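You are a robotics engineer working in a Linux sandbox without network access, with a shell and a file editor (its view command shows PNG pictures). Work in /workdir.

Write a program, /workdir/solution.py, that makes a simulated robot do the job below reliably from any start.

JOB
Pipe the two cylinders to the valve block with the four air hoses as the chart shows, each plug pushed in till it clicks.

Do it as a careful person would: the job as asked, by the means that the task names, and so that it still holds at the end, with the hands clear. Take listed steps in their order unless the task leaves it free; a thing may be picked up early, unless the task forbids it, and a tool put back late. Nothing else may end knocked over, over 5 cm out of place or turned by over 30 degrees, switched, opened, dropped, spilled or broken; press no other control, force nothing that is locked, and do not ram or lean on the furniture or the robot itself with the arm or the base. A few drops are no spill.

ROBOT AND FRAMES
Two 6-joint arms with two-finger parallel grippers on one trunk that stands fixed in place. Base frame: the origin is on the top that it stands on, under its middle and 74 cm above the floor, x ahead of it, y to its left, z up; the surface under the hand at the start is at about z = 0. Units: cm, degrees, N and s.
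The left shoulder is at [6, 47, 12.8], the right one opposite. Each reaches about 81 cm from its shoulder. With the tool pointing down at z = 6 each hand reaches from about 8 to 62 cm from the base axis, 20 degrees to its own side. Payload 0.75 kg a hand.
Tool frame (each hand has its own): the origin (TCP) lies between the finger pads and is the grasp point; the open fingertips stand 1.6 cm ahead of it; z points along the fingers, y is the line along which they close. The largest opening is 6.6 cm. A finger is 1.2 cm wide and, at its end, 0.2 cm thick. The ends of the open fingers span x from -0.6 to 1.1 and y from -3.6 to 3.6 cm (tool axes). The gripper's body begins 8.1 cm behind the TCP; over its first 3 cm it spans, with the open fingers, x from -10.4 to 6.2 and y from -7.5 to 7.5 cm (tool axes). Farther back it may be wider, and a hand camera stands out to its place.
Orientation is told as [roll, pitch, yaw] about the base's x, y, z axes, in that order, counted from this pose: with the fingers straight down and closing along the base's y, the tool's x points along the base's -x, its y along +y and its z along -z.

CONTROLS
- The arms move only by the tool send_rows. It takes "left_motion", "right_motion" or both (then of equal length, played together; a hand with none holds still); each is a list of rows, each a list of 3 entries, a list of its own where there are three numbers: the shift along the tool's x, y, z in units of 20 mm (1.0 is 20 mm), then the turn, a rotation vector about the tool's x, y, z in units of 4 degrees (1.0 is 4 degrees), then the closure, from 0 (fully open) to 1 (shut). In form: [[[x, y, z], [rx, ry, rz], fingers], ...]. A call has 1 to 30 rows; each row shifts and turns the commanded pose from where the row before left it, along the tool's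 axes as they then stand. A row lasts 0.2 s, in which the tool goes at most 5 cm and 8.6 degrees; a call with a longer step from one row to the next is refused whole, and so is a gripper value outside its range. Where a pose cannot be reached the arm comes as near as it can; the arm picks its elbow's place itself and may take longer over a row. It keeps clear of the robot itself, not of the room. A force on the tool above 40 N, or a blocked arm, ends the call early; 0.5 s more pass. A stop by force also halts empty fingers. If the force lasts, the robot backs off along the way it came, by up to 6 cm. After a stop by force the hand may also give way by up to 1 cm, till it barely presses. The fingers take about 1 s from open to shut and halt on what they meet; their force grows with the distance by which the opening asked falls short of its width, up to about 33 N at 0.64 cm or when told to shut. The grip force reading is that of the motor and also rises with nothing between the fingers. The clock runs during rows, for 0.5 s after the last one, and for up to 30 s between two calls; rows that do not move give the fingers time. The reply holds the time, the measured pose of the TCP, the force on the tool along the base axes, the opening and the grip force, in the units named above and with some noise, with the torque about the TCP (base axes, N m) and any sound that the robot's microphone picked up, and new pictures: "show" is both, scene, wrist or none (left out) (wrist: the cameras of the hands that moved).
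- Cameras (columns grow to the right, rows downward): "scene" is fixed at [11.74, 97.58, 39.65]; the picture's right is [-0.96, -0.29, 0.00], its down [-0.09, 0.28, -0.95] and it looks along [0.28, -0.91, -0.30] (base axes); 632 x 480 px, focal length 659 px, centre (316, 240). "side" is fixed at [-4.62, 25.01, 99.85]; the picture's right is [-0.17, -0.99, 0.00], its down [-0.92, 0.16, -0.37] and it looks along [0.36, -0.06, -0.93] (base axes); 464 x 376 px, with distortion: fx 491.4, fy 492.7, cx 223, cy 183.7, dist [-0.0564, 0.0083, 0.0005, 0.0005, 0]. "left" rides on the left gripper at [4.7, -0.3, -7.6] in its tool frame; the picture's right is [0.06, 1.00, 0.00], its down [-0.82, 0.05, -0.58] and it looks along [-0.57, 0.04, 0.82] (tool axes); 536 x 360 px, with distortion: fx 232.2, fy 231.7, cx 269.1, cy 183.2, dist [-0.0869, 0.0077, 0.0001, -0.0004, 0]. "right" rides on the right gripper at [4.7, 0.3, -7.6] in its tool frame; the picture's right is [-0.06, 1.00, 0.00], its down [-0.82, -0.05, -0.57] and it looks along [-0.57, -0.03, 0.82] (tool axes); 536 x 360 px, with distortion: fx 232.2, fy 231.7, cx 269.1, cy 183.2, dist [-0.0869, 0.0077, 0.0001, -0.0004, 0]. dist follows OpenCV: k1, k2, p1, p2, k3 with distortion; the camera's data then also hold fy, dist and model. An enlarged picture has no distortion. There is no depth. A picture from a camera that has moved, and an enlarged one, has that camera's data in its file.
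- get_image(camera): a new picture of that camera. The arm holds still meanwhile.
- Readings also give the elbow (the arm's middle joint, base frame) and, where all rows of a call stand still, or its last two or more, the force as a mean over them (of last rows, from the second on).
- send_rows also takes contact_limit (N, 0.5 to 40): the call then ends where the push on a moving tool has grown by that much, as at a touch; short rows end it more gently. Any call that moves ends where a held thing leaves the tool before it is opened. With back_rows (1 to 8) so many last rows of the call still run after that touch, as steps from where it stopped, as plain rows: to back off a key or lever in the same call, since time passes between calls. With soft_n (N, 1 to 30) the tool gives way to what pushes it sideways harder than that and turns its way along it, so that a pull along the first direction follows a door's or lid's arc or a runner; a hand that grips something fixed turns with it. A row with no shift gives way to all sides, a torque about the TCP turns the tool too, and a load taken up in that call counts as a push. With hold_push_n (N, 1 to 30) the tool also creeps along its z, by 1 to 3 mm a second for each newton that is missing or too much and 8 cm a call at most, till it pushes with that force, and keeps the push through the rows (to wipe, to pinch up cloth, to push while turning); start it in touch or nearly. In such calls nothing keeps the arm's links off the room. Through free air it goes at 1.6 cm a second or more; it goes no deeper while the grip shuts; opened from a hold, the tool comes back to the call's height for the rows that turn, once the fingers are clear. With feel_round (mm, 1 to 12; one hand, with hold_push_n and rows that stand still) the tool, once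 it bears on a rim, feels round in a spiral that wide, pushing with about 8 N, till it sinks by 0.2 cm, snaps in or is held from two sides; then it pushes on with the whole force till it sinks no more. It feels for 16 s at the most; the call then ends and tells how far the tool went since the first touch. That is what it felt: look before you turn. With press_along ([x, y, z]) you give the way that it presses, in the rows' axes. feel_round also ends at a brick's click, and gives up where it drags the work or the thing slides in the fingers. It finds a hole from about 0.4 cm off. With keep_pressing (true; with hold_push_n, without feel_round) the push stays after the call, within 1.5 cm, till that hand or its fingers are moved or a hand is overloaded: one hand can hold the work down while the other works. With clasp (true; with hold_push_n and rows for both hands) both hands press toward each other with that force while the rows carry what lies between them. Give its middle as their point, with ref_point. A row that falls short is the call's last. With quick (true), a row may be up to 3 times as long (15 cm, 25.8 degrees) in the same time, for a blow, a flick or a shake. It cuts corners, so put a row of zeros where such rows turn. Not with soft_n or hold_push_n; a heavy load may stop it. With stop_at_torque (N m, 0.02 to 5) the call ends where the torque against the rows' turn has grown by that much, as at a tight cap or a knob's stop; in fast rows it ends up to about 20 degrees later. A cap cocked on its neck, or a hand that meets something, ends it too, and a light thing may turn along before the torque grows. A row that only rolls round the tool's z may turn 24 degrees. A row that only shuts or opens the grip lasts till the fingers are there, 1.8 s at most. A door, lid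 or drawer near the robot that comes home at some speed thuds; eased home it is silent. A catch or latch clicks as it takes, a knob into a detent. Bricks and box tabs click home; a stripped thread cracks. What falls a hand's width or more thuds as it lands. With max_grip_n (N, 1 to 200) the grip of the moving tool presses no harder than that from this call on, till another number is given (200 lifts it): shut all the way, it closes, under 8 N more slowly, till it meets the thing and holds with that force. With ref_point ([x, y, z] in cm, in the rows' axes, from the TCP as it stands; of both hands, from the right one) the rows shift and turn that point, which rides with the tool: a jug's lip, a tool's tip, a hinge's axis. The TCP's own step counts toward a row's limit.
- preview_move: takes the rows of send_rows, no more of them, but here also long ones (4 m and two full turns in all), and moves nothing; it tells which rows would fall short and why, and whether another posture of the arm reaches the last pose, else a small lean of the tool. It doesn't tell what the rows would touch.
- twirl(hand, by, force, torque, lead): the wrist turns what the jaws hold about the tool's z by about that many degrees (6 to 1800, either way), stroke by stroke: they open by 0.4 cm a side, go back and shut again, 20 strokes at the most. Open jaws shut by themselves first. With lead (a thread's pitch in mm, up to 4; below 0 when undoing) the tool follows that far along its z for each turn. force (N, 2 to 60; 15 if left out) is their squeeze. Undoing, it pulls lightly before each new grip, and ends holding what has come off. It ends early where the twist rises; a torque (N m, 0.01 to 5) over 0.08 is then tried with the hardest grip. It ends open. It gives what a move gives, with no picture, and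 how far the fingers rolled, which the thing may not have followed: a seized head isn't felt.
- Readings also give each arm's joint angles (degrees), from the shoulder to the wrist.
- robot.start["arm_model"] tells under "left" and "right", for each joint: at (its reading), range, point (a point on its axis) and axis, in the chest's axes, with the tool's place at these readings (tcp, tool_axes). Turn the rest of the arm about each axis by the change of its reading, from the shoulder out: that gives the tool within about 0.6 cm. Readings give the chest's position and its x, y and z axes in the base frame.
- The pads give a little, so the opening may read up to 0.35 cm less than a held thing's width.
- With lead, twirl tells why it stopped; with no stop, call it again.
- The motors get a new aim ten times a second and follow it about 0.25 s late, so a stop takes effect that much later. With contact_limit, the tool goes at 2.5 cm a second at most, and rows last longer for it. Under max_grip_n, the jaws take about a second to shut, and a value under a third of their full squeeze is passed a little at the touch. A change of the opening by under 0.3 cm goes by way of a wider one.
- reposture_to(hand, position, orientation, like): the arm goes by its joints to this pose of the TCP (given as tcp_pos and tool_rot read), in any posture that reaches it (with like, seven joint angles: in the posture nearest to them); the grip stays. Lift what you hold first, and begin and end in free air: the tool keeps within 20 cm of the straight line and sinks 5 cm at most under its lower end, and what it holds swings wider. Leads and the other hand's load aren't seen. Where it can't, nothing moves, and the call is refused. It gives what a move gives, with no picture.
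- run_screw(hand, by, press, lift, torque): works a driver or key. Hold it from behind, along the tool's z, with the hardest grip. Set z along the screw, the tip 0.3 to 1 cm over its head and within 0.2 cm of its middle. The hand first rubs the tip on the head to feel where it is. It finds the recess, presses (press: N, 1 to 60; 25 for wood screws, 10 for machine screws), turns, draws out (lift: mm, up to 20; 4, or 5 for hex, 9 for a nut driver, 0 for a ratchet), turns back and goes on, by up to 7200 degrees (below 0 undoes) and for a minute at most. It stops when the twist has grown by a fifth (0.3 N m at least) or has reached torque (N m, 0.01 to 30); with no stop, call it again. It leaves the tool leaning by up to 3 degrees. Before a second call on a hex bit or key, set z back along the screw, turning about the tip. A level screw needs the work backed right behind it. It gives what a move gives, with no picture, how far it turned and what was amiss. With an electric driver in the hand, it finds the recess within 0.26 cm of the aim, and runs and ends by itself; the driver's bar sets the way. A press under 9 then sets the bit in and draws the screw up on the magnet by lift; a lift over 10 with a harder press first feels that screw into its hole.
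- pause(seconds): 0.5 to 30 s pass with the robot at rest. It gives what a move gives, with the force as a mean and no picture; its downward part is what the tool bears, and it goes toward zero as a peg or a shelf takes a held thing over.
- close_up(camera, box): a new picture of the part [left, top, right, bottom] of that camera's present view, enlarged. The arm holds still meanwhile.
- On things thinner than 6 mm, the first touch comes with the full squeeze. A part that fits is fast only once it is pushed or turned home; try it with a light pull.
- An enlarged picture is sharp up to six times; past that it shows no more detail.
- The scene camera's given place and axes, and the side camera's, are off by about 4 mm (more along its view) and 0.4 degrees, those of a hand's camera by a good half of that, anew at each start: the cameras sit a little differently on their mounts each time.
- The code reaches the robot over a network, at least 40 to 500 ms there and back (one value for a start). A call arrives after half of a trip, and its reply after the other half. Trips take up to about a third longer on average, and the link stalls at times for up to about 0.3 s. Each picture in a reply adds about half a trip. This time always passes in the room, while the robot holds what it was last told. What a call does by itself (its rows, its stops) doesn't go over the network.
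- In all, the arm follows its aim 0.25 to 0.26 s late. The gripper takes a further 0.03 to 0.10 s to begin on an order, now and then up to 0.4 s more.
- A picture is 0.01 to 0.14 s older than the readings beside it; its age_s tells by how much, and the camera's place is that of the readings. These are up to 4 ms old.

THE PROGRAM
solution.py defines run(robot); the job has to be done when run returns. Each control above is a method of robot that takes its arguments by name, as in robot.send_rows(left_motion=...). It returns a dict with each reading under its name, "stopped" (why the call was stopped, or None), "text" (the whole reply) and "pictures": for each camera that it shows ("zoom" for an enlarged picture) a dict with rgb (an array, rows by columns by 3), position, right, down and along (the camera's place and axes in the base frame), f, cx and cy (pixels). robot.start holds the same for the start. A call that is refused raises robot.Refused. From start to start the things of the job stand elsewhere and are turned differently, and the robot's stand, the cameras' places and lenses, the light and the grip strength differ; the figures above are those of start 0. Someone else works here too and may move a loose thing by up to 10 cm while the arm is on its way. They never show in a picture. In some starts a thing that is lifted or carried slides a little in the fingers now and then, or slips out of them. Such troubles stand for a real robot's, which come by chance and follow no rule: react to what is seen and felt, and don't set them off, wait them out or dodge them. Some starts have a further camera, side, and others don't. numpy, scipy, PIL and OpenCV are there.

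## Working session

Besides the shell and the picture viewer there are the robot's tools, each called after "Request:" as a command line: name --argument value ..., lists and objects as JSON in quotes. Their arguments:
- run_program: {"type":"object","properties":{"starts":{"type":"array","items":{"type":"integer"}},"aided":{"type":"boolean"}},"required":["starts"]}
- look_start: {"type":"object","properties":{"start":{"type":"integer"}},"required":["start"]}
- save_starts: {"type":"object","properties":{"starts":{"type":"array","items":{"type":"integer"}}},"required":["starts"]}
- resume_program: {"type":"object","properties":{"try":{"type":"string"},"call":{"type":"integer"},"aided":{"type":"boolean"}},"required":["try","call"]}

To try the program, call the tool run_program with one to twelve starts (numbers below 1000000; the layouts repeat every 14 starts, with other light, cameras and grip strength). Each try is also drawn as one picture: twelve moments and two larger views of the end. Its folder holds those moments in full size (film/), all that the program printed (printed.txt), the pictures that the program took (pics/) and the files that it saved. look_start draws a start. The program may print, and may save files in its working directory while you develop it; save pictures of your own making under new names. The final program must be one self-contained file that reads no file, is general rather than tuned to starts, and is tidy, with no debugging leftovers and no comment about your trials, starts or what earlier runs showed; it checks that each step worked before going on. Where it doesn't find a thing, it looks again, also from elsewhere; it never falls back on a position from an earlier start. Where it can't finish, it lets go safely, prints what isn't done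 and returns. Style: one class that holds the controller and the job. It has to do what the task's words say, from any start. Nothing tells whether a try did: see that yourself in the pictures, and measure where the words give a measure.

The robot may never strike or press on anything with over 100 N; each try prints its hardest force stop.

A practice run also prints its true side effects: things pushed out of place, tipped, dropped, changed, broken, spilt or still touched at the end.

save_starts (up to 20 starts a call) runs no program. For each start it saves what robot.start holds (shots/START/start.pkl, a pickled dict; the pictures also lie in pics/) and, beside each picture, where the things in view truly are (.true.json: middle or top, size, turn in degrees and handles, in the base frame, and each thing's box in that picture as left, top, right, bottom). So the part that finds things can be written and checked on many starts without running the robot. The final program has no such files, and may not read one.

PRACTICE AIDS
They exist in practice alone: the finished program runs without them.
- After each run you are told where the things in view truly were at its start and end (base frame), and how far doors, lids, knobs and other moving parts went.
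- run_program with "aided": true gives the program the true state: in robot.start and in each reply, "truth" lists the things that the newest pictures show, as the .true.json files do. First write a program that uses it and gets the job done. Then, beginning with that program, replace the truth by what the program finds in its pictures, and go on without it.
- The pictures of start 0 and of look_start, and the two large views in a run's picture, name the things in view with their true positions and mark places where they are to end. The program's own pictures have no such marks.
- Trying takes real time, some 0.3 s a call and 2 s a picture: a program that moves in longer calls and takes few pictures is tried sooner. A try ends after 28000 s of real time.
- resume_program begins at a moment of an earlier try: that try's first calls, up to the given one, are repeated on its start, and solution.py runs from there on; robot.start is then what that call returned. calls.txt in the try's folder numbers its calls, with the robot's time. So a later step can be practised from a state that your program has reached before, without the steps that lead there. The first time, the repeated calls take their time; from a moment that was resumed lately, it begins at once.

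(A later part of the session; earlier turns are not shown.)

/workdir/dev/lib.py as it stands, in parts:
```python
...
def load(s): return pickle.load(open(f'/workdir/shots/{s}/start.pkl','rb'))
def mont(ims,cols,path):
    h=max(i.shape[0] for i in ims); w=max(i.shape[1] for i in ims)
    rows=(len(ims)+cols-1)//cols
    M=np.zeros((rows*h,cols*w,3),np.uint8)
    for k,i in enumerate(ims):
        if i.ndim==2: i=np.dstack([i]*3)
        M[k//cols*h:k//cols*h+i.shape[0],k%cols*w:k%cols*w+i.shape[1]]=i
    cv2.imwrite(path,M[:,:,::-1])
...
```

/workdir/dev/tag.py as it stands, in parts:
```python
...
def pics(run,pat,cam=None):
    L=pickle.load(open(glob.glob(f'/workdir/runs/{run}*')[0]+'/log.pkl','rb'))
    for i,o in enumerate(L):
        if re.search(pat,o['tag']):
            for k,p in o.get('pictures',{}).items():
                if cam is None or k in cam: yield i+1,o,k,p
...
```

```bash
cd /workdir; cat dev/aid2.py; cat dev/lib.py; cat dev/tag.py
```

```text
import pickle
from arm import *
np.set_printoptions(precision=2,suppress=True,linewidth=160)
HELD_ALONG=np.array([np.sin(np.radians(60)),0,np.cos(np.radians(60))])
class A(Arm):
    def __init__(s,robot):
        super().__init__(robot);s.log=[];s.tag='';s.truth=robot.start.get('truth')
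    def note(s,*w): print('   ',*w)
    def call(s,name,**k):
        o=super().call(name,**k);o['tag']=s.tag;o['call']=name;o['args']=k;s.log.append(o)
        if o.get('truth') and o.get('pictures'): s.truth=o['truth']
        if name not in('close_up','get_image'):
            h='left';ex=[l[:60] for l in o['text'].split('\n') if l.startswith(('heard','the left tool went'))]
            print(len(s.log),s.tag,o['time'],o[h+'_tcp_pos'],o[h+'_tool_rot'],'F',o[h+'_ft_force'],'w',o[h+'_gripper_width'],(o['stopped'] or '')[:70],ex or '')
        return o
    def pic(s,tag,cam='left'): s.tag=tag;return s.call('get_image',camera=cam)['pictures'][cam]
    def zoom(s,tag,u,v,k):
        s.tag=tag;w,h=268/k,180/k;u=np.clip(u,w,536-w);v=np.clip(v,h,360-h)
        return s.call('close_up',camera='left',box=[int(u-w),int(v-h),int(u+w),int(v+h)])['pictures']['zoom']
    def ends(s,col):
        hs=[t for t in s.truth if t['name']==col+' air hose'];out=[]
        for t in s.truth:
            if t['name']!=col+' hose plug': continue
            P=np.array(t['centre'])
            if not hs or any(np.linalg.norm(P-o[0])<1 for o in out): continue
            E=np.array(hs[0]['corners']);e=E[np.linalg.norm(E-P,axis=1).argmin()]
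            out.append((P,unit(P-e)))
        return out
    def near(s,col,P):
        E=s.ends(col) or [(np.array(t['centre']),-UP) for t in s.truth if t['name']==col+' hose plug']
        return min(E,key=lambda e:np.linalg.norm(e[0]-P)) if E else None
    def survey(s,col):
        s.closure=0;s.tag='go'
        s.travel((s.on_plate(12,21,29),FINGERS_DOWN))
        s.pic('survey '+col);tr=s.truth;s.zoom('surveyz '+col,300,90,2);s.truth=tr
        for c in TAIL_HEADING: s.note(c,[((P-[s.origin[0],0,0]).round(1).tolist(),a.round(1).tolist()) for P,a in s.ends(c)])
        E=[(P,a) for P,a in s.ends(col) if not any(np.linalg.norm(P-s.port(n)-UP*1.2)<.8 for n in s.seated)]
        G=[(s.plan_grasp(P,a),P,a) for P,a in E];G=[g for g in G if g[0]]
        return min(G,key=lambda g:g[0][0]-.2*g[1][1]) if G else None
    def pick(s,col,g,P,a):
        _,p,R,w,skew=g;print('== pick',col,P,a,g[0],skew)
        s.closure=1-w/6.6;s.tag='go'
        s.travel((p+UP*7,R));s.pic('pre0 '+col);s.zoom('pre1 '+col,270,150,2.5)
        e=s.near(col,P);g=e and s.plan_grasp(*e)
        if not g: return False
        _,p,R,w,skew=g;s.closure=1-w/6.6
        s.line(p+UP*2.2,R);s.zoom('pre2 '+col,270,150,3);s.tag='down'
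        s.line(p+UP*.7,R,step=1)
        s.shift(-UP*1.7,step=.4,contact_limit=7)
        s.closure=1;s.shift(-UP*.15);s.grip(0)
        s.shift(UP*7);s.zoom('held '+col,272,158,2.8);s.note(s.near(col,P))
        return 1<s.now['left_gripper_width']<1.4
    def hang(s,col,n):
        s.tag='hang';p,R0=s.pose()
        def tool(yaw,tilt): return spin(2,yaw)@spin(1,-tilt)@FINGERS_DOWN
        H=s.on_plate(8,30,37) if n=='1' else s.on_plate(16,26,37)
        s.travel((s.on_plate(13,30,20),R0),(H+[-3,2,0],tool(-20,18)),(H,tool(45,22)),step=3.5)
        W=s.port(n)+level({'1':68,'LIFT DOWN':52}.get(n,44))*16;W[2]=22
        return [(W,tool(40,22))]
    def push(s,aim,rim):
        f0=s.force()[2];trace=[]
        for k in range(16):
            p=s.pose()[0];f=s.force();depth=rim-p[2]
            if f[2]>(5 if depth<.3 else 24): break
            d=(aim-p)*[1,1,0]+f*[.04,.04,0]-UP*(.25 if depth<.3 else .4)
            o=s.shift(d)
            if 'snap' in o['text']: s.shift(-UP*.2);return 'snap'
        return 'rim' if depth<.3 else 'stuck'
    def insert(s,col,n,via):
        hp=np.array([0,0,GRIP_AHEAD])+HELD_ALONG*.15
        R=s.plan_entry(n,hp,HELD_ALONG);p=s.port(n)+UP*1.2-R@hp;back=-R[:,2]*[1,1,0]
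        s.tag='carry';s.travel(*via,(p+UP*(7 if via else 11)+back*2.5,R))
        s.line(p+UP*2.6+back*.5,R,step=2)
        for j in range(2):
            if j==0: s.pic(f'hover {col} {n}')
            s.zoom(f'hplug {col} {n}',272,158,2.8);s.zoom(f'hring {col} {n}',276,(58,88)[j],3)
            tr=s.truth;s.truth=s.log[-2]['truth']
            Pc,ac=s.near(col,s.pose()[0]);tip=Pc+2.2*ac
            d=s.port(n)-tip;s.note('d',d,ac,[t.get('tilt') for t in s.truth if t.get('centre')==Pc.tolist()])
            assert np.linalg.norm(d)<6
            aim=s.pose()[0]+d;s.tag='settle';s.settle(aim+UP*(.5,.25)[j],(2,5)[j])
        s.tag='push';r=s.push(aim,aim[2]);s.note('RESULT',col,n,r)
        if r=='rim':
            s.tag='feel'
            o=s.call('send_rows',left_motion=[[[0,0,0],[0,0,0],1]]*5,hold_push_n=7,feel_round=4,press_along=(s.pose()[1].T@-UP).tolist())
            s.tag='push';r='snap' if 'snap' in o['text'] else s.push(s.pose()[0],aim[2]);s.note('RESULT',r)
        if r=='stuck':
            s.zoom(f'stuck {col} {n}',272,150,2.8);s.note(s.near(col,s.pose()[0]));s.tag='rock'
            b=unit(back);l=np.cross(UP,b)
            for d in(b,-2*b,b+l,-2*l):
                if 'snap' in s.shift(d*.6)['text']: r='snap';break
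            s.note('RESULT',r)
        s.tag='ease';s.shift(s.force()*.06)
        s.zoom(f'seat {col} {n}',272,150,2.8);s.note(s.near(col,s.pose()[0]))
        if r=='snap': s.seated[n]=col
        s.tag='off';s.grip(2.5);s.shift(-R[:,2]*4);s.pic(f'left {col} {n}');s.tag='off'
        s.shift(UP*12+back*2)
    def run(s):
        x=[t for t in s.truth if t['name'] in('plug-in relay',)][0]['centre'][0]-8.5
        s.origin=np.array([x,15,0]);print('O',s.origin)
        s.line(np.array([25,-40,25.]),FINGERS_DOWN,hand='right')
        s.travel((np.array([22,17,30.]),FINGERS_DOWN));s.pic('plate');s.zoom('platez',268,100,1.7)
        for col,n in JOINTS:
            for k in range(2):
                g=s.survey(col)
                if g and s.pick(col,*g): break
                print('NO PICK',col,g)
            else: continue
            via=s.hang(col,n) if col not in s.seated.values() else []
            s.insert(col,n,via)
        s.closure=0;s.travel((s.on_plate(-1,8,31),FINGERS_DOWN));s.pic('end');print('DONE',s.seated)
import numpy as np, cv2, pickle, json, glob
from scipy.spatial.transform import Rotation as Rot
from scipy.optimize import least_squares
np.set_printoptions(precision=2,suppress=True,linewidth=160)
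R0=np.diag([-1.,1,-1])
def rmat(rpy): return Rot.from_euler('xyz',rpy,degrees=True).as_matrix()@R0
def rpy(R): return Rot.from_matrix(R@R0).as_euler('xyz',degrees=True)
def rv(v): return Rot.from_rotvec(v).as_matrix()
def unit(v): v=np.asarray(v,float); return v/np.linalg.norm(v)
class Cam:
    def __init__(s,p):
        s.rgb=p.get('rgb'); s.t=np.array(p['position'],float)
        M=np.array([p['right'],p['down'],p['along']],float).T
        u,_,vt=np.linalg.svd(M); s.R=u@vt
        s.f=np.array([p['f'],p.get('fy',p['f'])]); s.c=np.array([p['cx'],p['cy']],float)
        s.d=np.array(p.get('dist',[0]*5),float)
    def dist(s,n):
        x,y=n[...,0],n[...,1]; r=x*x+y*y; k1,k2,p1,p2,k3=s.d
        g=1+r*(k1+r*(k2+r*k3))
        return np.stack([x*g+2*p1*x*y+p2*(r+2*x*x),y*g+p1*(r+2*y*y)+2*p2*x*y],-1)
    def proj(s,P,R=None,t=None):
        q=(np.asarray(P,float)-(s.t if t is None else t))@(s.R if R is None else R)
        return s.dist(q[...,:2]/q[...,2:])*s.f+s.c
    def ray(s,uv):
        m=(np.asarray(uv,float)-s.c)/s.f; n=m.copy()
        for _ in range(15): n=n+(m-s.dist(n))
        d=np.concatenate([n,np.ones(n.shape[:-1]+(1,))],-1)@s.R.T
        return d/np.linalg.norm(d,axis=-1,keepdims=True)
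    def onz(s,uv,z):
        d=s.ray(uv); return s.t+d*((z-s.t[2])/d[...,2:])
def loadpic(path):
    p=json.load(open(path+'.json')); p['rgb']=cv2.imread(path+'.png')[:,:,::-1].copy(); return p
def load(s): return pickle.load(open(f'/workdir/shots/{s}/start.pkl','rb'))
def mont(ims,cols,path):
    h=max(i.shape[0] for i in ims); w=max(i.shape[1] for i in ims)
    rows=(len(ims)+cols-1)//cols
    M=np.zeros((rows*h,cols*w,3),np.uint8)
    for k,i in enumerate(ims):
        if i.ndim==2: i=np.dstack([i]*3)
        M[k//cols*h:k//cols*h+i.shape[0],k%cols*w:k%cols*w+i.shape[1]]=i
    cv2.imwrite(path,M[:,:,::-1])
def ortho(c,z,x0=10,x1=60,y0=-25,y1=55,s=8):
    X,Y=np.meshgrid(np.arange(x1,x0,-1/s),np.arange(y1,y0,-1/s),indexing='ij')
    uv=c.proj(np.stack([X,Y,np.full_like(X,z)],-1)).astype(np.float32)
    return cv2.remap(c.rgb,uv[...,0],uv[...,1],cv2.INTER_LINEAR)
import sys,re
from lib import *
def pics(run,pat,cam=None):
    L=pickle.load(open(glob.glob(f'/workdir/runs/{run}*')[0]+'/log.pkl','rb'))
    for i,o in enumerate(L):
        if re.search(pat,o['tag']):
            for k,p in o.get('pictures',{}).items():
                if cam is None or k in cam: yield i+1,o,k,p
if __name__=='__main__':
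    ims=[];a=sys.argv
    lo,hi=(map(int,a[5].split(':')) if len(a)>5 else (0,9999))
    for i,o,k,p in pics(a[1],a[2],a[3].split(',')):
        if not lo<=i<=hi: continue
        im=p['rgb'].copy()
        if k=='scene': im=im[:400,100:520].copy()
        cv2.putText(im,f"{i} {o['tag']}",(3,15),0,.55,(255,0,255),2);ims.append(im)
    mont(ims[:16],int(a[4]),'/workdir/v/a.png');print(len(ims))
```

Request:
run_program --starts '[10,1,4]' --aided true

```text
start 10: the program ran to its end; ended at 51 s after 37 calls; force stops 0; side effects: none; picture: runs/012_start10/film.png
truly, at the start (base frame, cm): blue air hose middle [47.8, 4.8, 0.3]; blue hose plug middle [47.9, 25.8, 0.6], turned 179.0 degrees; blue hose plug middle [47.9, -16.2, 0.6], turned 0.0 degrees; yellow air hose middle [42.2, 22.7, 0.3]; yellow hose plug middle [47.0, 43.0, 0.6], turned -11.0 degrees; yellow hose plug middle [39.3, 2.1, 0.6], turned -178.0 degrees; red air hose middle [52.8, 20.4, 0.4]; red hose plug middle [55.3, 41.1, 0.7], turned 176.0 degrees; red hose plug middle [50.8, -0.2, 0.7], turned -4.0 degrees; black air hose middle [42.8, 23.6, 0.3]; black hose plug middle [41.9, 44.5, 0.6], turned 180.0 degrees; black hose plug middle [44.3, 2.7, 0.6], turned -4.0 degrees; red fuse middle [30.8, -22.8, 1.9], turned -90.0 degrees; plug-in relay middle [36.8, -22.8, 2.0], turned -90.0 degrees; terminal plug middle [24.8, -26.0, 1.7], turned -90.0 degrees; yellow fuse middle [30.8, -27.6, 1.9], turned -90.0 degrees
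truly, at the end (base frame, cm): blue air hose middle [47.8, 4.8, 0.3]; blue hose plug middle [47.9, 25.8, 0.6], turned 179.0 degrees; blue hose plug middle [47.9, -16.2, 0.6], turned 0.0 degrees; yellow air hose middle [42.2, 22.7, 0.3]; yellow hose plug middle [47.0, 43.0, 0.6], turned -11.0 degrees; yellow hose plug middle [39.3, 2.1, 0.6], turned -178.0 degrees; red air hose middle [52.8, 20.4, 0.4]; red hose plug middle [55.3, 41.1, 0.7], turned 176.0 degrees; red hose plug middle [50.8, -0.2, 0.7], turned -4.0 degrees; black air hose middle [42.8, 23.6, 0.3]; black hose plug middle [41.9, 44.5, 0.6], turned 180.0 degrees; black hose plug middle [44.3, 2.7, 0.6], turned -4.0 degrees; terminal plug middle [24.8, -34.0, 1.7], turned -90.0 degrees; power converter middle [30.8, -37.2, 1.8], turned -90.0 degrees; logic card middle [30.8, -32.4, 2.3], turned -90.0 degrees; plug-in relay middle [36.8, -37.2, 2.0], turned -90.0 degrees
O [28.3 15.   0. ]
1  3.3 [35.71, 36.04, 23.03] [0.3, 0.7, 0.0] F [0.5, -0.1, 0.1] w 6.59  
    leg 17.4 [ 62.  -2.  79.  -0. 103.  62.]
2  5.9 [21.86, 17.22, 29.91] [0.6, -0.3, 0.0] F [-1.4, 3.3, -3.9] w 6.59  
    leg 7.9 [ -11.  -24.  134.   50.   81. -110.]
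4 go 12.6 [28.47, 35.52, 19.25] [0.4, -50.3, -85.9] F [2.7, 1.0, 1.1] w 6.59  
    leg 9.8 [ 20.  29.  57.  36. 112. -95.]
6 go 15.3 [42.79, 22.17, 22.86] [-13.3, -37.5, -118.8] F [-5.2, 2.1, -1.9] w 6.59  
    leg 10.6 [ 12. -32. 126.  37.  73. -64.]
8 go 18.2 [27.04, 30.53, 23.65] [-8.2, -37.8, -67.8] F [1.3, -0.8, 1.9] w 6.59  
    leg 8.9 [ 31. -22. 111.  25.  74. -19.]
10 go 20.3 [27.72, 25.03, 26.13] [-19.0, -23.5, -42.2] F [-1.9, 1.9, -3.0] w 6.59  
    leg 14.3 [ 31.   1.  79.  18. 101.  -6.]
12 go 22.2 [33.58, 23.58, 28.58] [-17.9, -0.5, -39.4] F [-3.1, 1.4, -3.3] w 6.59  
    leg 12.1 [ 51. -28. 125.   4.  52.  10.]
14 go 24.3 [24.89, 22.01, 21.09] [-10.0, -28.6, -37.4] F [2.4, -2.1, 1.0] w 6.59  
    leg 13.5 [ 54.  24.  51.   1. 112.  23.]
16 go 26.8 [31.53, 11.24, 25.15] [2.2, 7.2, -30.8] F [-3.3, 5.0, -3.5] w 6.59  
    leg 16.4 [54.  1. 88. -5. 91. 51.]
18 go 28.9 [29.16, 18.4, 22.63] [4.3, -2.8, -2.5] F [3.0, -4.4, 2.0] w 6.59  
    leg 11.6 [ 68. -26. 129. -21.  50.  59.]
20 go 31.2 [22.77, 20.66, 19.27] [-11.8, -31.8, -15.1] F [1.3, -3.7, 0.4] w 6.59  
    leg 9.3 [ 99. -29. 128. -42.  72.  60.]
22 go 33.5 [14.67, 21.22, 22.19] [19.9, -38.3, -57.0] F [1.4, 1.6, -2.1] w 6.59  
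    leg 6.3 [ 65.  34.  39.  -9. 115.  82.]
24 go 37.2 [28.77, 4.9, 23.72] [9.5, -7.4, 19.7] F [-4.6, 6.9, -3.6] w 6.59  
    leg 9.9 [ 79. -10. 112. -30.  75. 100.]
26 go 39.2 [21.69, 17.87, 19.53] [-6.4, -28.5, 16.4] F [2.1, -4.3, 0.7] w 6.59  
    leg 7.5 [ 78.  12.  69. -20.  99. 102.]
28 go 41.1 [20.97, 8.36, 27.43] [-5.8, -19.5, 27.4] F [-1.5, 3.8, -2.9] w 6.59  
    leg 3.6 [111. -18. 129. -47.  86. 124.]
30 go 43.4 [12.56, 21.98, 19.13] [-11.7, -47.3, 9.3] F [-1.8, -2.5, 1.9] w 6.59  
    leg 9.5 [ 18.   1.  76.  -0. 102.  18.]
32 cal 46.9 [40.11, 35.88, 28.83] [-0.3, 0.8, -0.5] F [-5.3, 0.0, -2.9] w 6.59  
    leg 11.9 [ 27. -16. 140. -66.  38.  95.]
35 surveyz 50.2 [40.64, 41.66, 13.96] [-0.2, -49.8, 20.4] F [1.8, -1.5, 0.6] w 6.59

start 1: the program ran to its end; ended at 53 s after 37 calls; force stops 0; side effects: none; picture: runs/012_start1/film.png
truly, at the start (base frame, cm): blue air hose middle [36.3, 7.5, 0.4]; blue hose plug middle [35.4, 28.4, 0.6], turned 0.0 degrees; blue hose plug middle [36.6, -13.5, 0.6], turned 180.0 degrees; yellow air hose middle [32.0, 5.7, 0.3]; yellow hose plug middle [31.3, 26.7, 0.6], turned 2.0 degrees; yellow hose plug middle [32.4, -15.3, 0.6], turned -179.0 degrees; red air hose middle [41.6, 14.4, 0.3]; red hose plug middle [41.7, 35.4, 0.6], turned 0.0 degrees; red hose plug middle [41.4, -6.5, 0.6], turned 180.0 degrees; black air hose middle [37.3, 21.3, 0.3]; black hose plug middle [40.5, 41.7, 0.7], turned 179.0 degrees; black hose plug middle [33.6, 0.9, 0.7], turned 178.0 degrees; leaflet middle [52.2, -63.0, 13.3], turned -90.0 degrees; plug-in relay middle [26.8, -37.2, 2.0], turned -90.0 degrees; main board middle [38.8, -30.0, 2.5], turned -90.0 degrees; relay unit chassis middle [25.3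, -56.0, 4.1], turned -90.0 degrees
truly, at the end (base frame, cm): blue air hose middle [36.3, 7.5, 0.4]; blue hose plug middle [35.4, 28.4, 0.6], turned 0.0 degrees; blue hose plug middle [36.6, -13.5, 0.6], turned 180.0 degrees; yellow air hose middle [32.0, 5.7, 0.3]; yellow hose plug middle [31.3, 26.7, 0.6], turned 2.0 degrees; yellow hose plug middle [32.4, -15.3, 0.6], turned -179.0 degrees; red air hose middle [41.6, 14.4, 0.3]; red hose plug middle [41.7, 35.4, 0.6], turned 0.0 degrees; red hose plug middle [41.4, -6.5, 0.6], turned 180.0 degrees; black air hose middle [37.3, 21.3, 0.3]; black hose plug middle [40.5, 41.7, 0.7], turned 179.0 degrees; black hose plug middle [33.6, 0.9, 0.7], turned 178.0 degrees; plug-in relay middle [26.8, -37.2, 2.0], turned -90.0 degrees; power converter middle [20.8, -37.2, 1.8], turned -90.0 degrees; plug-in relay middle [26.8, -32.4, 2.0], turned -90.0 degrees; logic card middle [20.8, -32.4, 2.3], turned -90.0 degrees
O [18.3 15.   0. ]
1  1.9 [26.98, 35.55, 30.82] [0.3, 0.6, 0.0] F [-0.2, -0.2, 1.4] w 6.62  
    leg 11.6 [ 62.  -2.  79.  -0. 103.  62.]
2  4.2 [21.94, 17.31, 29.76] [0.8, 0.0, 0.1] F [-1.5, 4.1, -2.9] w 6.62  
    leg 12.7 [ 25.   9.  87.  36. 101. -97.]
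4 go 12.0 [32.94, 21.55, 23.25] [-12.8, -37.7, -119.6] F [-0.9, 0.1, 0.7] w 6.62  
    leg 12.7 [ 37. -20. 100.  17.  97.   6.]
6 go 16.0 [23.16, 26.96, 28.48] [-17.1, -0.1, -34.4] F [3.2, -1.8, 3.1] w 6.62  
    leg 13.3 [ 46.   2.  76.  15. 109.  11.]
8 go 17.8 [25.63, 19.58, 29.63] [-13.1, 8.9, -39.8] F [-2.2, 3.5, -3.7] w 6.62  
    leg 9.4 [ 51. -33. 127.  12.  66.  19.]
10 go 20.0 [19.1, 24.82, 20.86] [-17.9, -14.3, -26.6] F [2.5, -1.6, 1.9] w 6.62  
    leg 8.4 [ 77. -24. 106.  -8.  85.  38.]
12 go 21.9 [14.77, 21.33, 27.05] [-1.4, -14.7, -38.9] F [-0.9, 1.7, -1.9] w 6.62  
    leg 8.3 [ 69.  19.  53.  -0. 118.  40.]
14 go 24.0 [20.5, 9.06, 29.01] [7.3, 7.4, -29.3] F [-2.1, 5.6, -3.3] w 6.62  
    leg 9.8 [56. -3. 92.  5. 98. 47.]
16 go 26.1 [22.74, 19.36, 23.58] [1.7, 8.7, -9.0] F [1.7, -3.2, 1.8] w 6.62  
    leg 8.7 [ 93. -33. 124. -23.  72.  56.]
18 go 28.9 [12.06, 22.4, 23.46] [-1.1, -28.6, -39.4] F [0.5, -2.7, 2.1] w 6.62  
    leg 7.6 [ 59. -23. 121.   6.  64.  62.]
20 go 31.8 [19.39, 20.83, 19.43] [-18.7, -2.7, 4.5] F [-1.6, 2.6, -0.5] w 6.62  
    leg 8.1 [119. -28. 133. -45.  75.  80.]
22 go 35.3 [7.5, 20.99, 19.97] [15.0, -42.1, -56.4] F [-1.3, -2.5, 0.5] w 6.62  
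    leg 2.5 [ 69.  24.  59.  -2. 114.  90.]
24 go 39.3 [21.77, 8.72, 22.31] [17.2, -1.8, 21.1] F [-2.1, 5.8, -2.9] w 6.62  
    leg 9.2 [ 80. -12.  91. -10. 101.  93.]
26 go 41.3 [14.51, 18.89, 29.12] [-0.1, -10.0, 15.8] F [0.6, -3.2, 2.9] w 6.62  
    leg 10.1 [ 88. -24. 125. -24.  64. 106.]
28 go 43.3 [14.47, 19.11, 19.25] [-19.6, -19.7, 12.9] F [0.2, -3.3, 0.4] w 6.62  
    leg 8.3 [129.  -9. 120. -40.  97. 137.]
30 go 45.4 [2.42, 22.45, 19.17] [-12.6, -47.3, 8.8] F [1.6, 3.0, -0.5] w 6.62  
    leg 6.1 [ 24. -16.  95.  -0. 101.  24.]
32 cal 49.0 [30.03, 35.9, 28.91] [-0.4, 0.3, 0.2] F [-2.9, 2.1, -2.9] w 6.62  
    leg 4.6 [ 46. -35. 153. -59.  55.  99.]
35 surveyz 52.2 [30.4, 41.95, 14.17] [-0.4, -49.5, 20.4] F [0.9, -1.8, -0.3] w 6.62

start 4: the program ran to its end; ended at 57 s after 37 calls; force stops 0; side effects: none; picture: runs/012_start4/film.png
truly, at the start (base frame, cm): blue air hose middle [41.7, 24.6, 0.5]; blue hose plug middle [38.7, 45.0, 0.7], turned 14.0 degrees; blue hose plug middle [38.8, 4.2, 0.7], turned 168.0 degrees; yellow air hose middle [39.7, 7.8, 0.4]; yellow hose plug middle [34.8, 27.7, 0.6], turned 25.0 degrees; yellow hose plug middle [40.5, -13.1, 0.6], turned -179.0 degrees; red air hose middle [47.7, 21.3, 0.4]; red hose plug middle [50.6, 42.0, 0.7], turned 176.0 degrees; red hose plug middle [45.5, 0.6, 0.6], turned -5.0 degrees; black air hose middle [38.0, 13.6, 0.4]; black hose plug middle [46.9, 32.2, 0.7], turned 147.0 degrees; black hose plug middle [36.0, -6.7, 0.6], turned 7.0 degrees; plug-in relay middle [31.8, -37.2, 2.0], turned -90.0 degrees; relay unit chassis middle [30.3, -56.0, 4.1], turned -90.0 degrees; plug-in relay middle [31.8, -32.4, 2.0], turned -90.0 degrees; power converter middle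 [25.8, -37.2, 1.8], turned -90.0 degrees
truly, at the end (base frame, cm): blue air hose middle [41.7, 24.6, 0.5]; blue hose plug middle [38.7, 45.0, 0.7], turned 14.0 degrees; blue hose plug middle [38.8, 4.2, 0.7], turned 168.0 degrees; yellow air hose middle [39.7, 7.8, 0.4]; yellow hose plug middle [34.8, 27.7, 0.6], turned 25.0 degrees; yellow hose plug middle [40.5, -13.1, 0.6], turned -179.0 degrees; red air hose middle [47.7, 21.3, 0.4]; red hose plug middle [50.6, 42.0, 0.7], turned 176.0 degrees; red hose plug middle [45.5, 0.6, 0.6], turned -5.0 degrees; black air hose middle [38.0, 13.6, 0.4]; black hose plug middle [46.9, 32.2, 0.7], turned 147.0 degrees; black hose plug middle [36.0, -6.7, 0.6], turned 7.0 degrees; power converter middle [25.8, -37.2, 1.8], turned -90.0 degrees; logic card middle [25.8, -32.4, 2.3], turned -90.0 degrees; plug-in relay middle [31.8, -37.2, 2.0], turned -90.0 degrees; terminal plug middle [19.8, -34.0, 1.7], turned -90.0 degrees
O [23.3 15.   0. ]
1  1.9 [30.45, 35.72, 27.63] [0.4, 0.7, -0.1] F [-0.4, -0.2, -0.7] w 6.6  
    leg 14.1 [ 62.  -2.  79.  -0. 103.  62.]
2  4.3 [21.93, 17.18, 29.93] [0.6, -0.2, -0.4] F [-3.2, 4.2, -3.9] w 6.6  
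    leg 11.5 [  -2.  -15.  121.   43.   90. -104.]
4 go 11.9 [29.49, 34.03, 21.07] [-9.8, -45.3, -90.9] F [3.5, -0.2, 1.5] w 6.6  
    leg 12.1 [ 22.  18.  74.  36. 106. -97.]
6 go 14.4 [37.6, 22.05, 22.93] [-12.6, -37.7, -119.7] F [-4.7, 1.4, -3.1] w 6.6  
    leg 8.8 [ 19. -33. 125.  35.  76. -77.]
8 go 17.4 [24.59, 28.73, 24.55] [3.6, -36.4, -93.0] F [3.4, 0.2, 2.5] w 6.6  
    leg 7.8 [ 31. -32. 124.  22.  71. -19.]
10 go 20.3 [23.42, 28.19, 22.43] [-16.4, -21.8, -43.2] F [2.0, -0.2, 2.0] w 6.6  
    leg 10.4 [ 41.  10.  66.  14. 113.   6.]
12 go 22.9 [30.84, 19.54, 29.39] [-13.3, 9.4, -40.1] F [-3.5, 2.1, -2.3] w 6.6  
    leg 13.7 [ 48.  -5. 102.  10.  79.  12.]
14 go 25.1 [27.02, 18.87, 19.62] [-10.0, -1.0, -34.4] F [4.3, -3.7, 1.2] w 6.6  
    leg 8.9 [ 63. -33. 129.  -4.  54.  25.]
16 go 27.6 [19.45, 22.13, 21.36] [-10.5, -29.7, -37.0] F [3.1, -2.6, 2.6] w 6.6  
    leg 10.1 [ 64.  28.  50.  -4. 117.  37.]
18 go 30.8 [25.98, 8.37, 23.34] [12.4, 8.8, -25.1] F [-3.0, 6.2, -2.9] w 6.6  
    leg 14.9 [60. -4. 94. -5. 91. 58.]
20 go 33.2 [23.89, 18.31, 22.72] [4.3, -2.9, -2.8] F [1.9, -4.4, 2.0] w 6.6  
    leg 8.9 [105. -32. 136. -45.  67.  70.]
22 go 36.9 [12.62, 21.46, 20.09] [15.3, -42.1, -56.2] F [-0.5, -2.4, 1.4] w 6.6  
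    leg 7.5 [ 61. -29. 126.  -7.  62.  77.]
24 go 40.6 [20.93, 24.45, 19.41] [-19.0, -11.1, 16.3] F [-1.5, 2.9, -1.2] w 6.6  
    leg 10.8 [ 70.  28.  50.  -8. 111.  89.]
26 go 43.4 [24.2, 5.02, 23.63] [9.1, -6.8, 20.2] F [-2.6, 7.2, -4.0] w 6.6  
    leg 6.1 [ 88. -12. 113. -30.  80. 108.]
28 go 45.9 [16.62, 17.61, 19.85] [-6.6, -28.7, 16.0] F [0.2, -3.6, 0.8] w 6.6  
    leg 6.9 [121. -14. 125. -43.  92. 131.]
30 go 48.2 [7.29, 22.45, 19.38] [-12.3, -47.8, 8.6] F [-1.7, -3.4, -0.2] w 6.6  
    leg 7.9 [ 21.  -8.  87.  -0. 101.  21.]
32 cal 52.1 [35.32, 36.22, 28.65] [-0.4, 0.7, 0.2] F [-4.0, 1.5, -3.3] w 6.6  
    leg 8.2 [ 34. -25. 147. -63.  44.  97.]
35 surveyz 56.2 [35.65, 41.76, 13.98] [0.0, -49.8, 19.7] F [1.7, -1.4, 1.0] w 6.6
```

```bash
cd /workdir/dev; python tag.py 012_start10 '^(cal|plate)' left 3; cp ../v/a.png ../v/b.png; python - <<'E'
from tag import *
ims=[]
for r in('012_start10','012_start4','012_start1'):
    for i,o,k,p in pics(r,'corner'): ims.append(p['rgb'])
mont(ims,2,'/workdir/v/a.png')
E
```

```text
15
```

View /workdir/v/b.png

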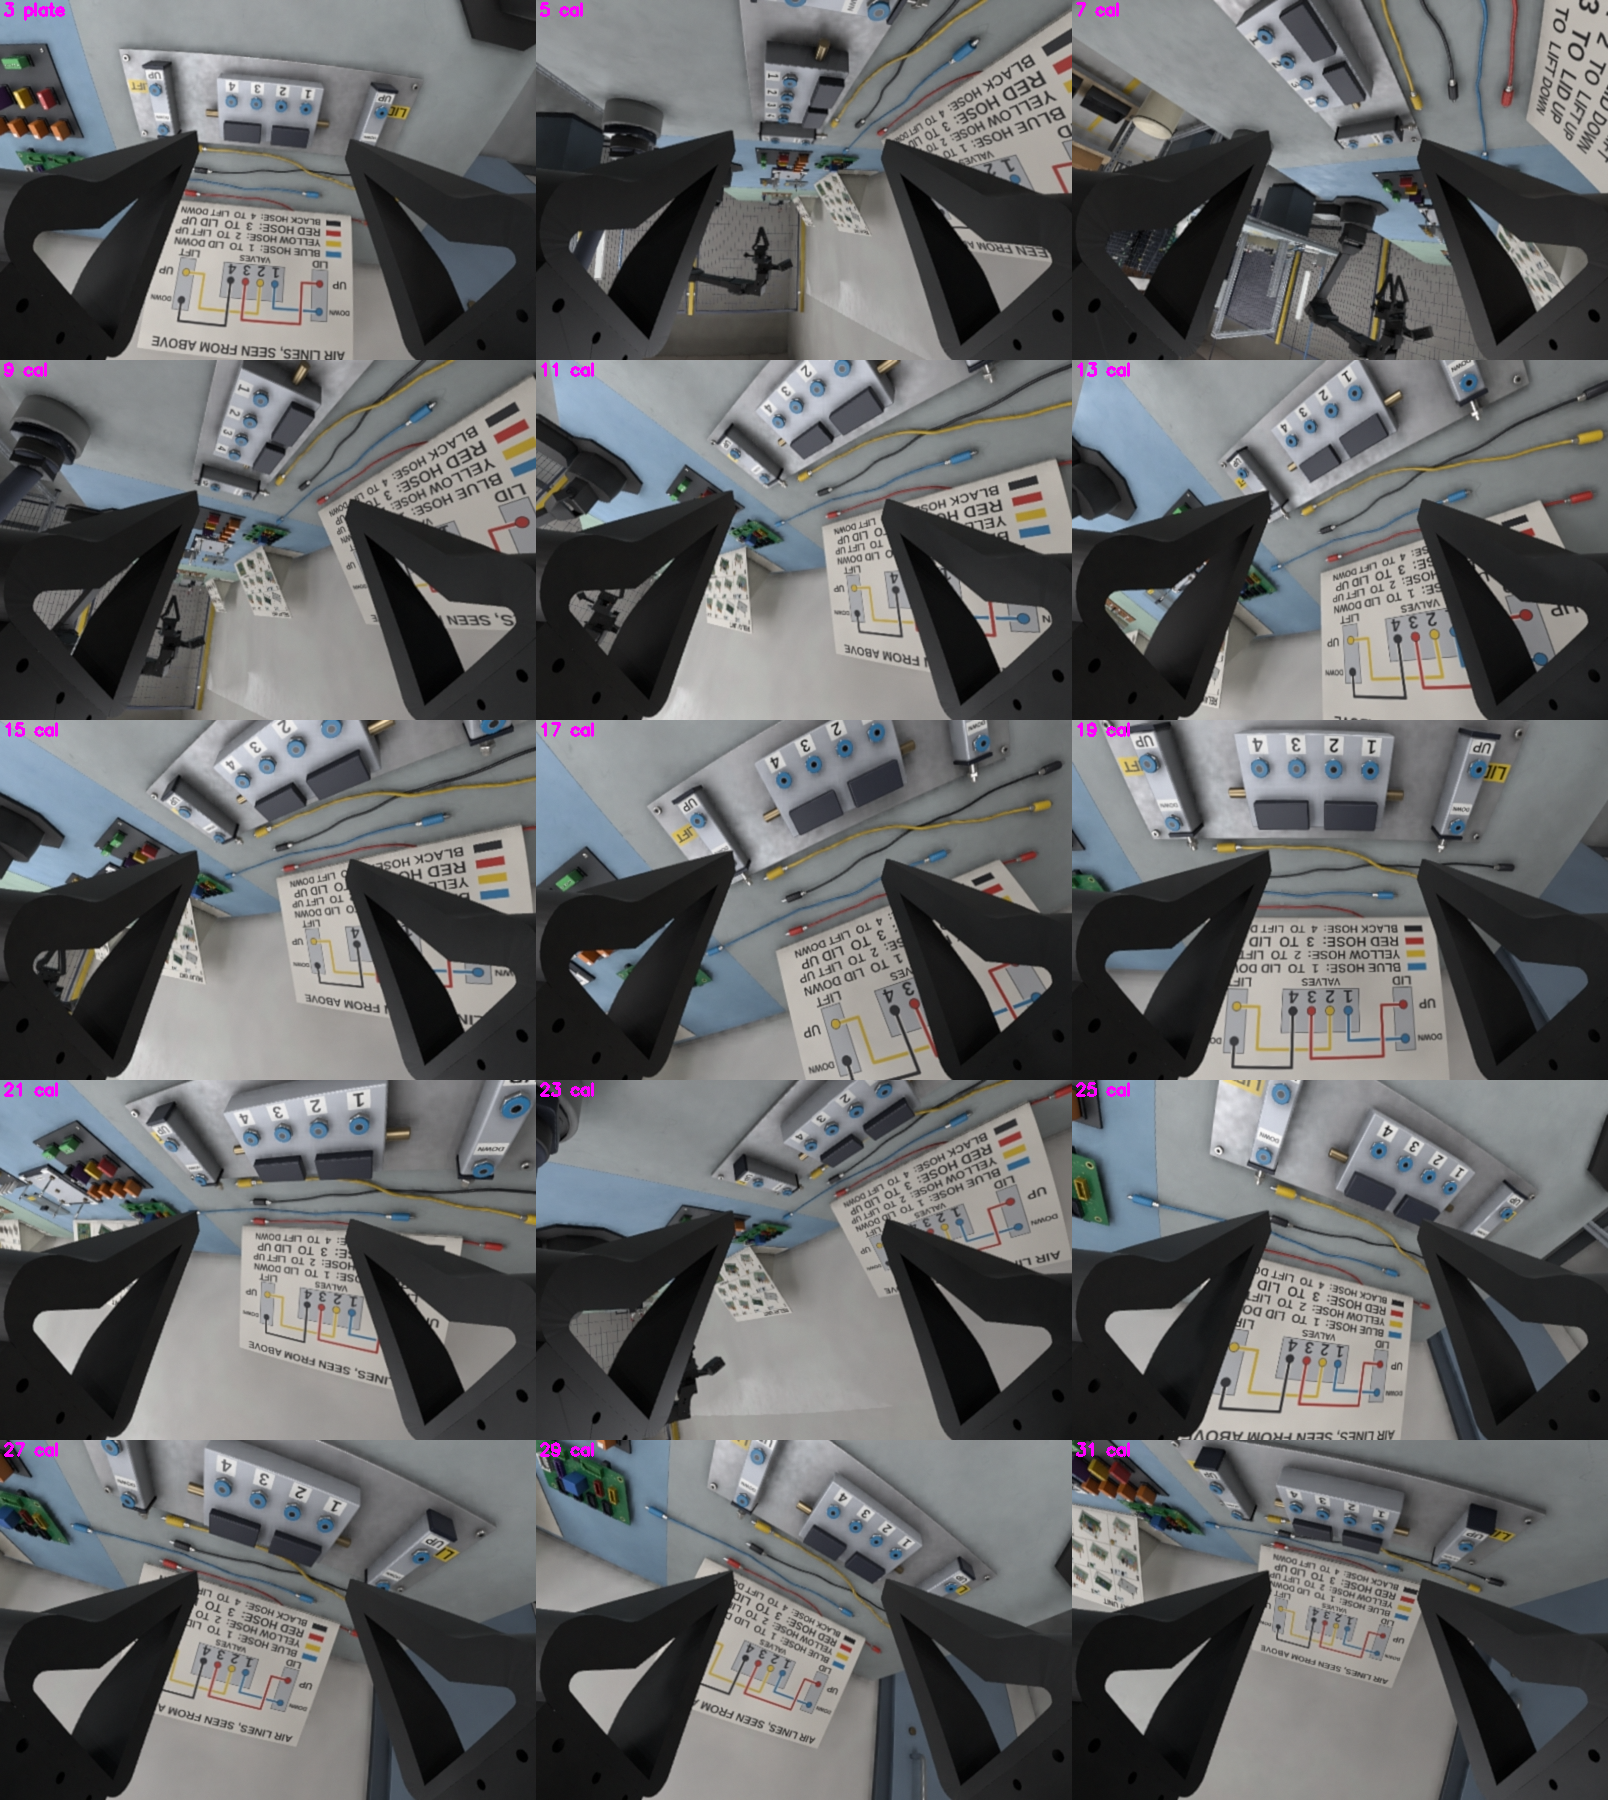

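View /workdir/v/a.png

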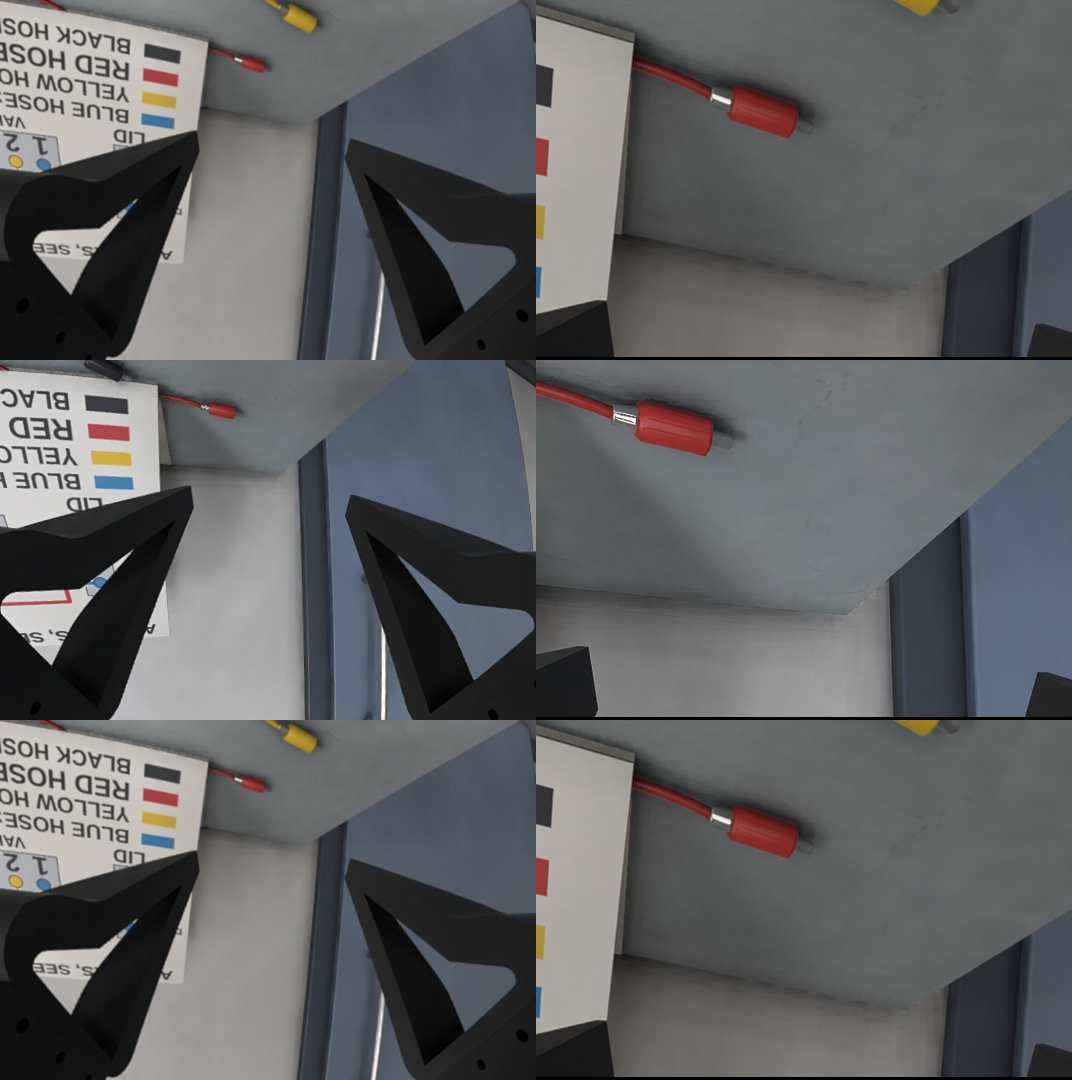

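```bash
cd /workdir/dev; sed -i "s#glob.glob(f'/workdir/runs/{run}\*')\[0\]#sorted(glob.glob(f'/workdir/runs/{run}*'))[0]#" tag.py; python - <<'E'
from tag import *
for i,o,k,p in pics('012_start1','^plate'):
    print({a:b for a,b in p.items() if a!='rgb'}); print(o['text']); print(o.keys())
    print([t for t in o['truth']][:3])
for i,o,k,p in pics('012_start1','^surveyz'):
    print({a:b for a,b in p.items() if a!='rgb'}); print(o['text'])
s=load(0);print(s['arm_model']['left'])
ims=[]
for r in('012_start10','012_start4','012_start1'):
    for i,o,k,p in pics(r,'^(plate)'): ims.append(cv2.resize(p['rgb'][20:160,100:440],None,fx=4,fy=4,interpolation=cv2.INTER_CUBIC))
mont(ims,1,'/workdir/v/a.png')
E
```

```text
{'position': array([17.28, 16.87, 37.32]), 'right': array([-0.06,  1.  ,  0.01]), 'down': array([0.82, 0.04, 0.57]), 'along': array([ 0.57,  0.05, -0.82]), 'f': 232.2, 'cx': 269.1, 'cy': 183.2, 'fy': 231.7, 'dist': array([-0.09,  0.01,  0.  , -0.  ,  0.  ]), 'model': 'radial', 'age_s': 0.043}
taken
dict_keys(['stopped', 'text', 'taken', 'truth', 'pictures', 'tag', 'call', 'args'])
[{'name': 'blue air hose', 'centre': [36.3, 7.5, 0.4], 'corners': [[35.4, 26.5, 0.6], [36.7, -11.5, 0.6], [36.7, -11.5, 0.6], [35.4, 26.5, 0.6]], 'top_z': 0.7}, {'name': 'blue hose plug', 'centre': [35.4, 28.4, 0.6], 'size': [1.3, 1.3, 4.4], 'yaw': 0.0, 'tilt': 90, 'foot_top_z': [-0.1, 1.4]}, {'name': 'blue hose plug', 'centre': [36.6, -13.5, 0.6], 'size': [1.3, 1.3, 4.4], 'yaw': 180.0, 'tilt': 90, 'foot_top_z': [-0.1, 1.4]}]
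{'position': array([25.42, 35.64, 36.47]), 'right': array([-0.06,  1.  , -0.01]), 'down': array([0.82, 0.06, 0.57]), 'along': array([ 0.57,  0.03, -0.82]), 'f': 653.7, 'cx': 175.8, 'cy': 366.2, 'age_s': 0.025}
2.82 times; it has an f, cx and cy of its own
{'at': [27.02, 0.68, 0.0, 88.98, -0.01, 91.24, 26.89], 'range': [[-175.0, 175.0], [-104.0, 70.0], [0.0, 0.0], [2.0, 178.0], [-175.0, 175.0], [-105.0, 126.0], [-175.0, 175.0]], 'point': [[6.0, 47.0, -4.8], [6.0, 47.0, 0.0], [6.0, 47.0, 0.0], [11.62, 44.13, 29.93], [29.44, 35.05, 30.05], [38.35, 30.5, 30.11], [38.2, 30.58, 19.63]], 'axis': [[0.0, 0.0, -1.0], [0.4544, 0.8908, 0.0], [0.0, 0.0, 0.0], [0.4544, 0.8908, 0.0], [-0.8908, 0.4543, -0.0059], [0.4544, 0.8908, 0.0001], [0.014, -0.0073, 0.9999]], 'slides': [False, False, False, False, False, False, False], 'tcp': [38.07, 30.65, 10.14], 'tool_axes': [[-0.9999, 0.0014, 0.0132], [0.0015, 1.0, 0.0073], [-0.0132, 0.0073, -0.9999]]}
```

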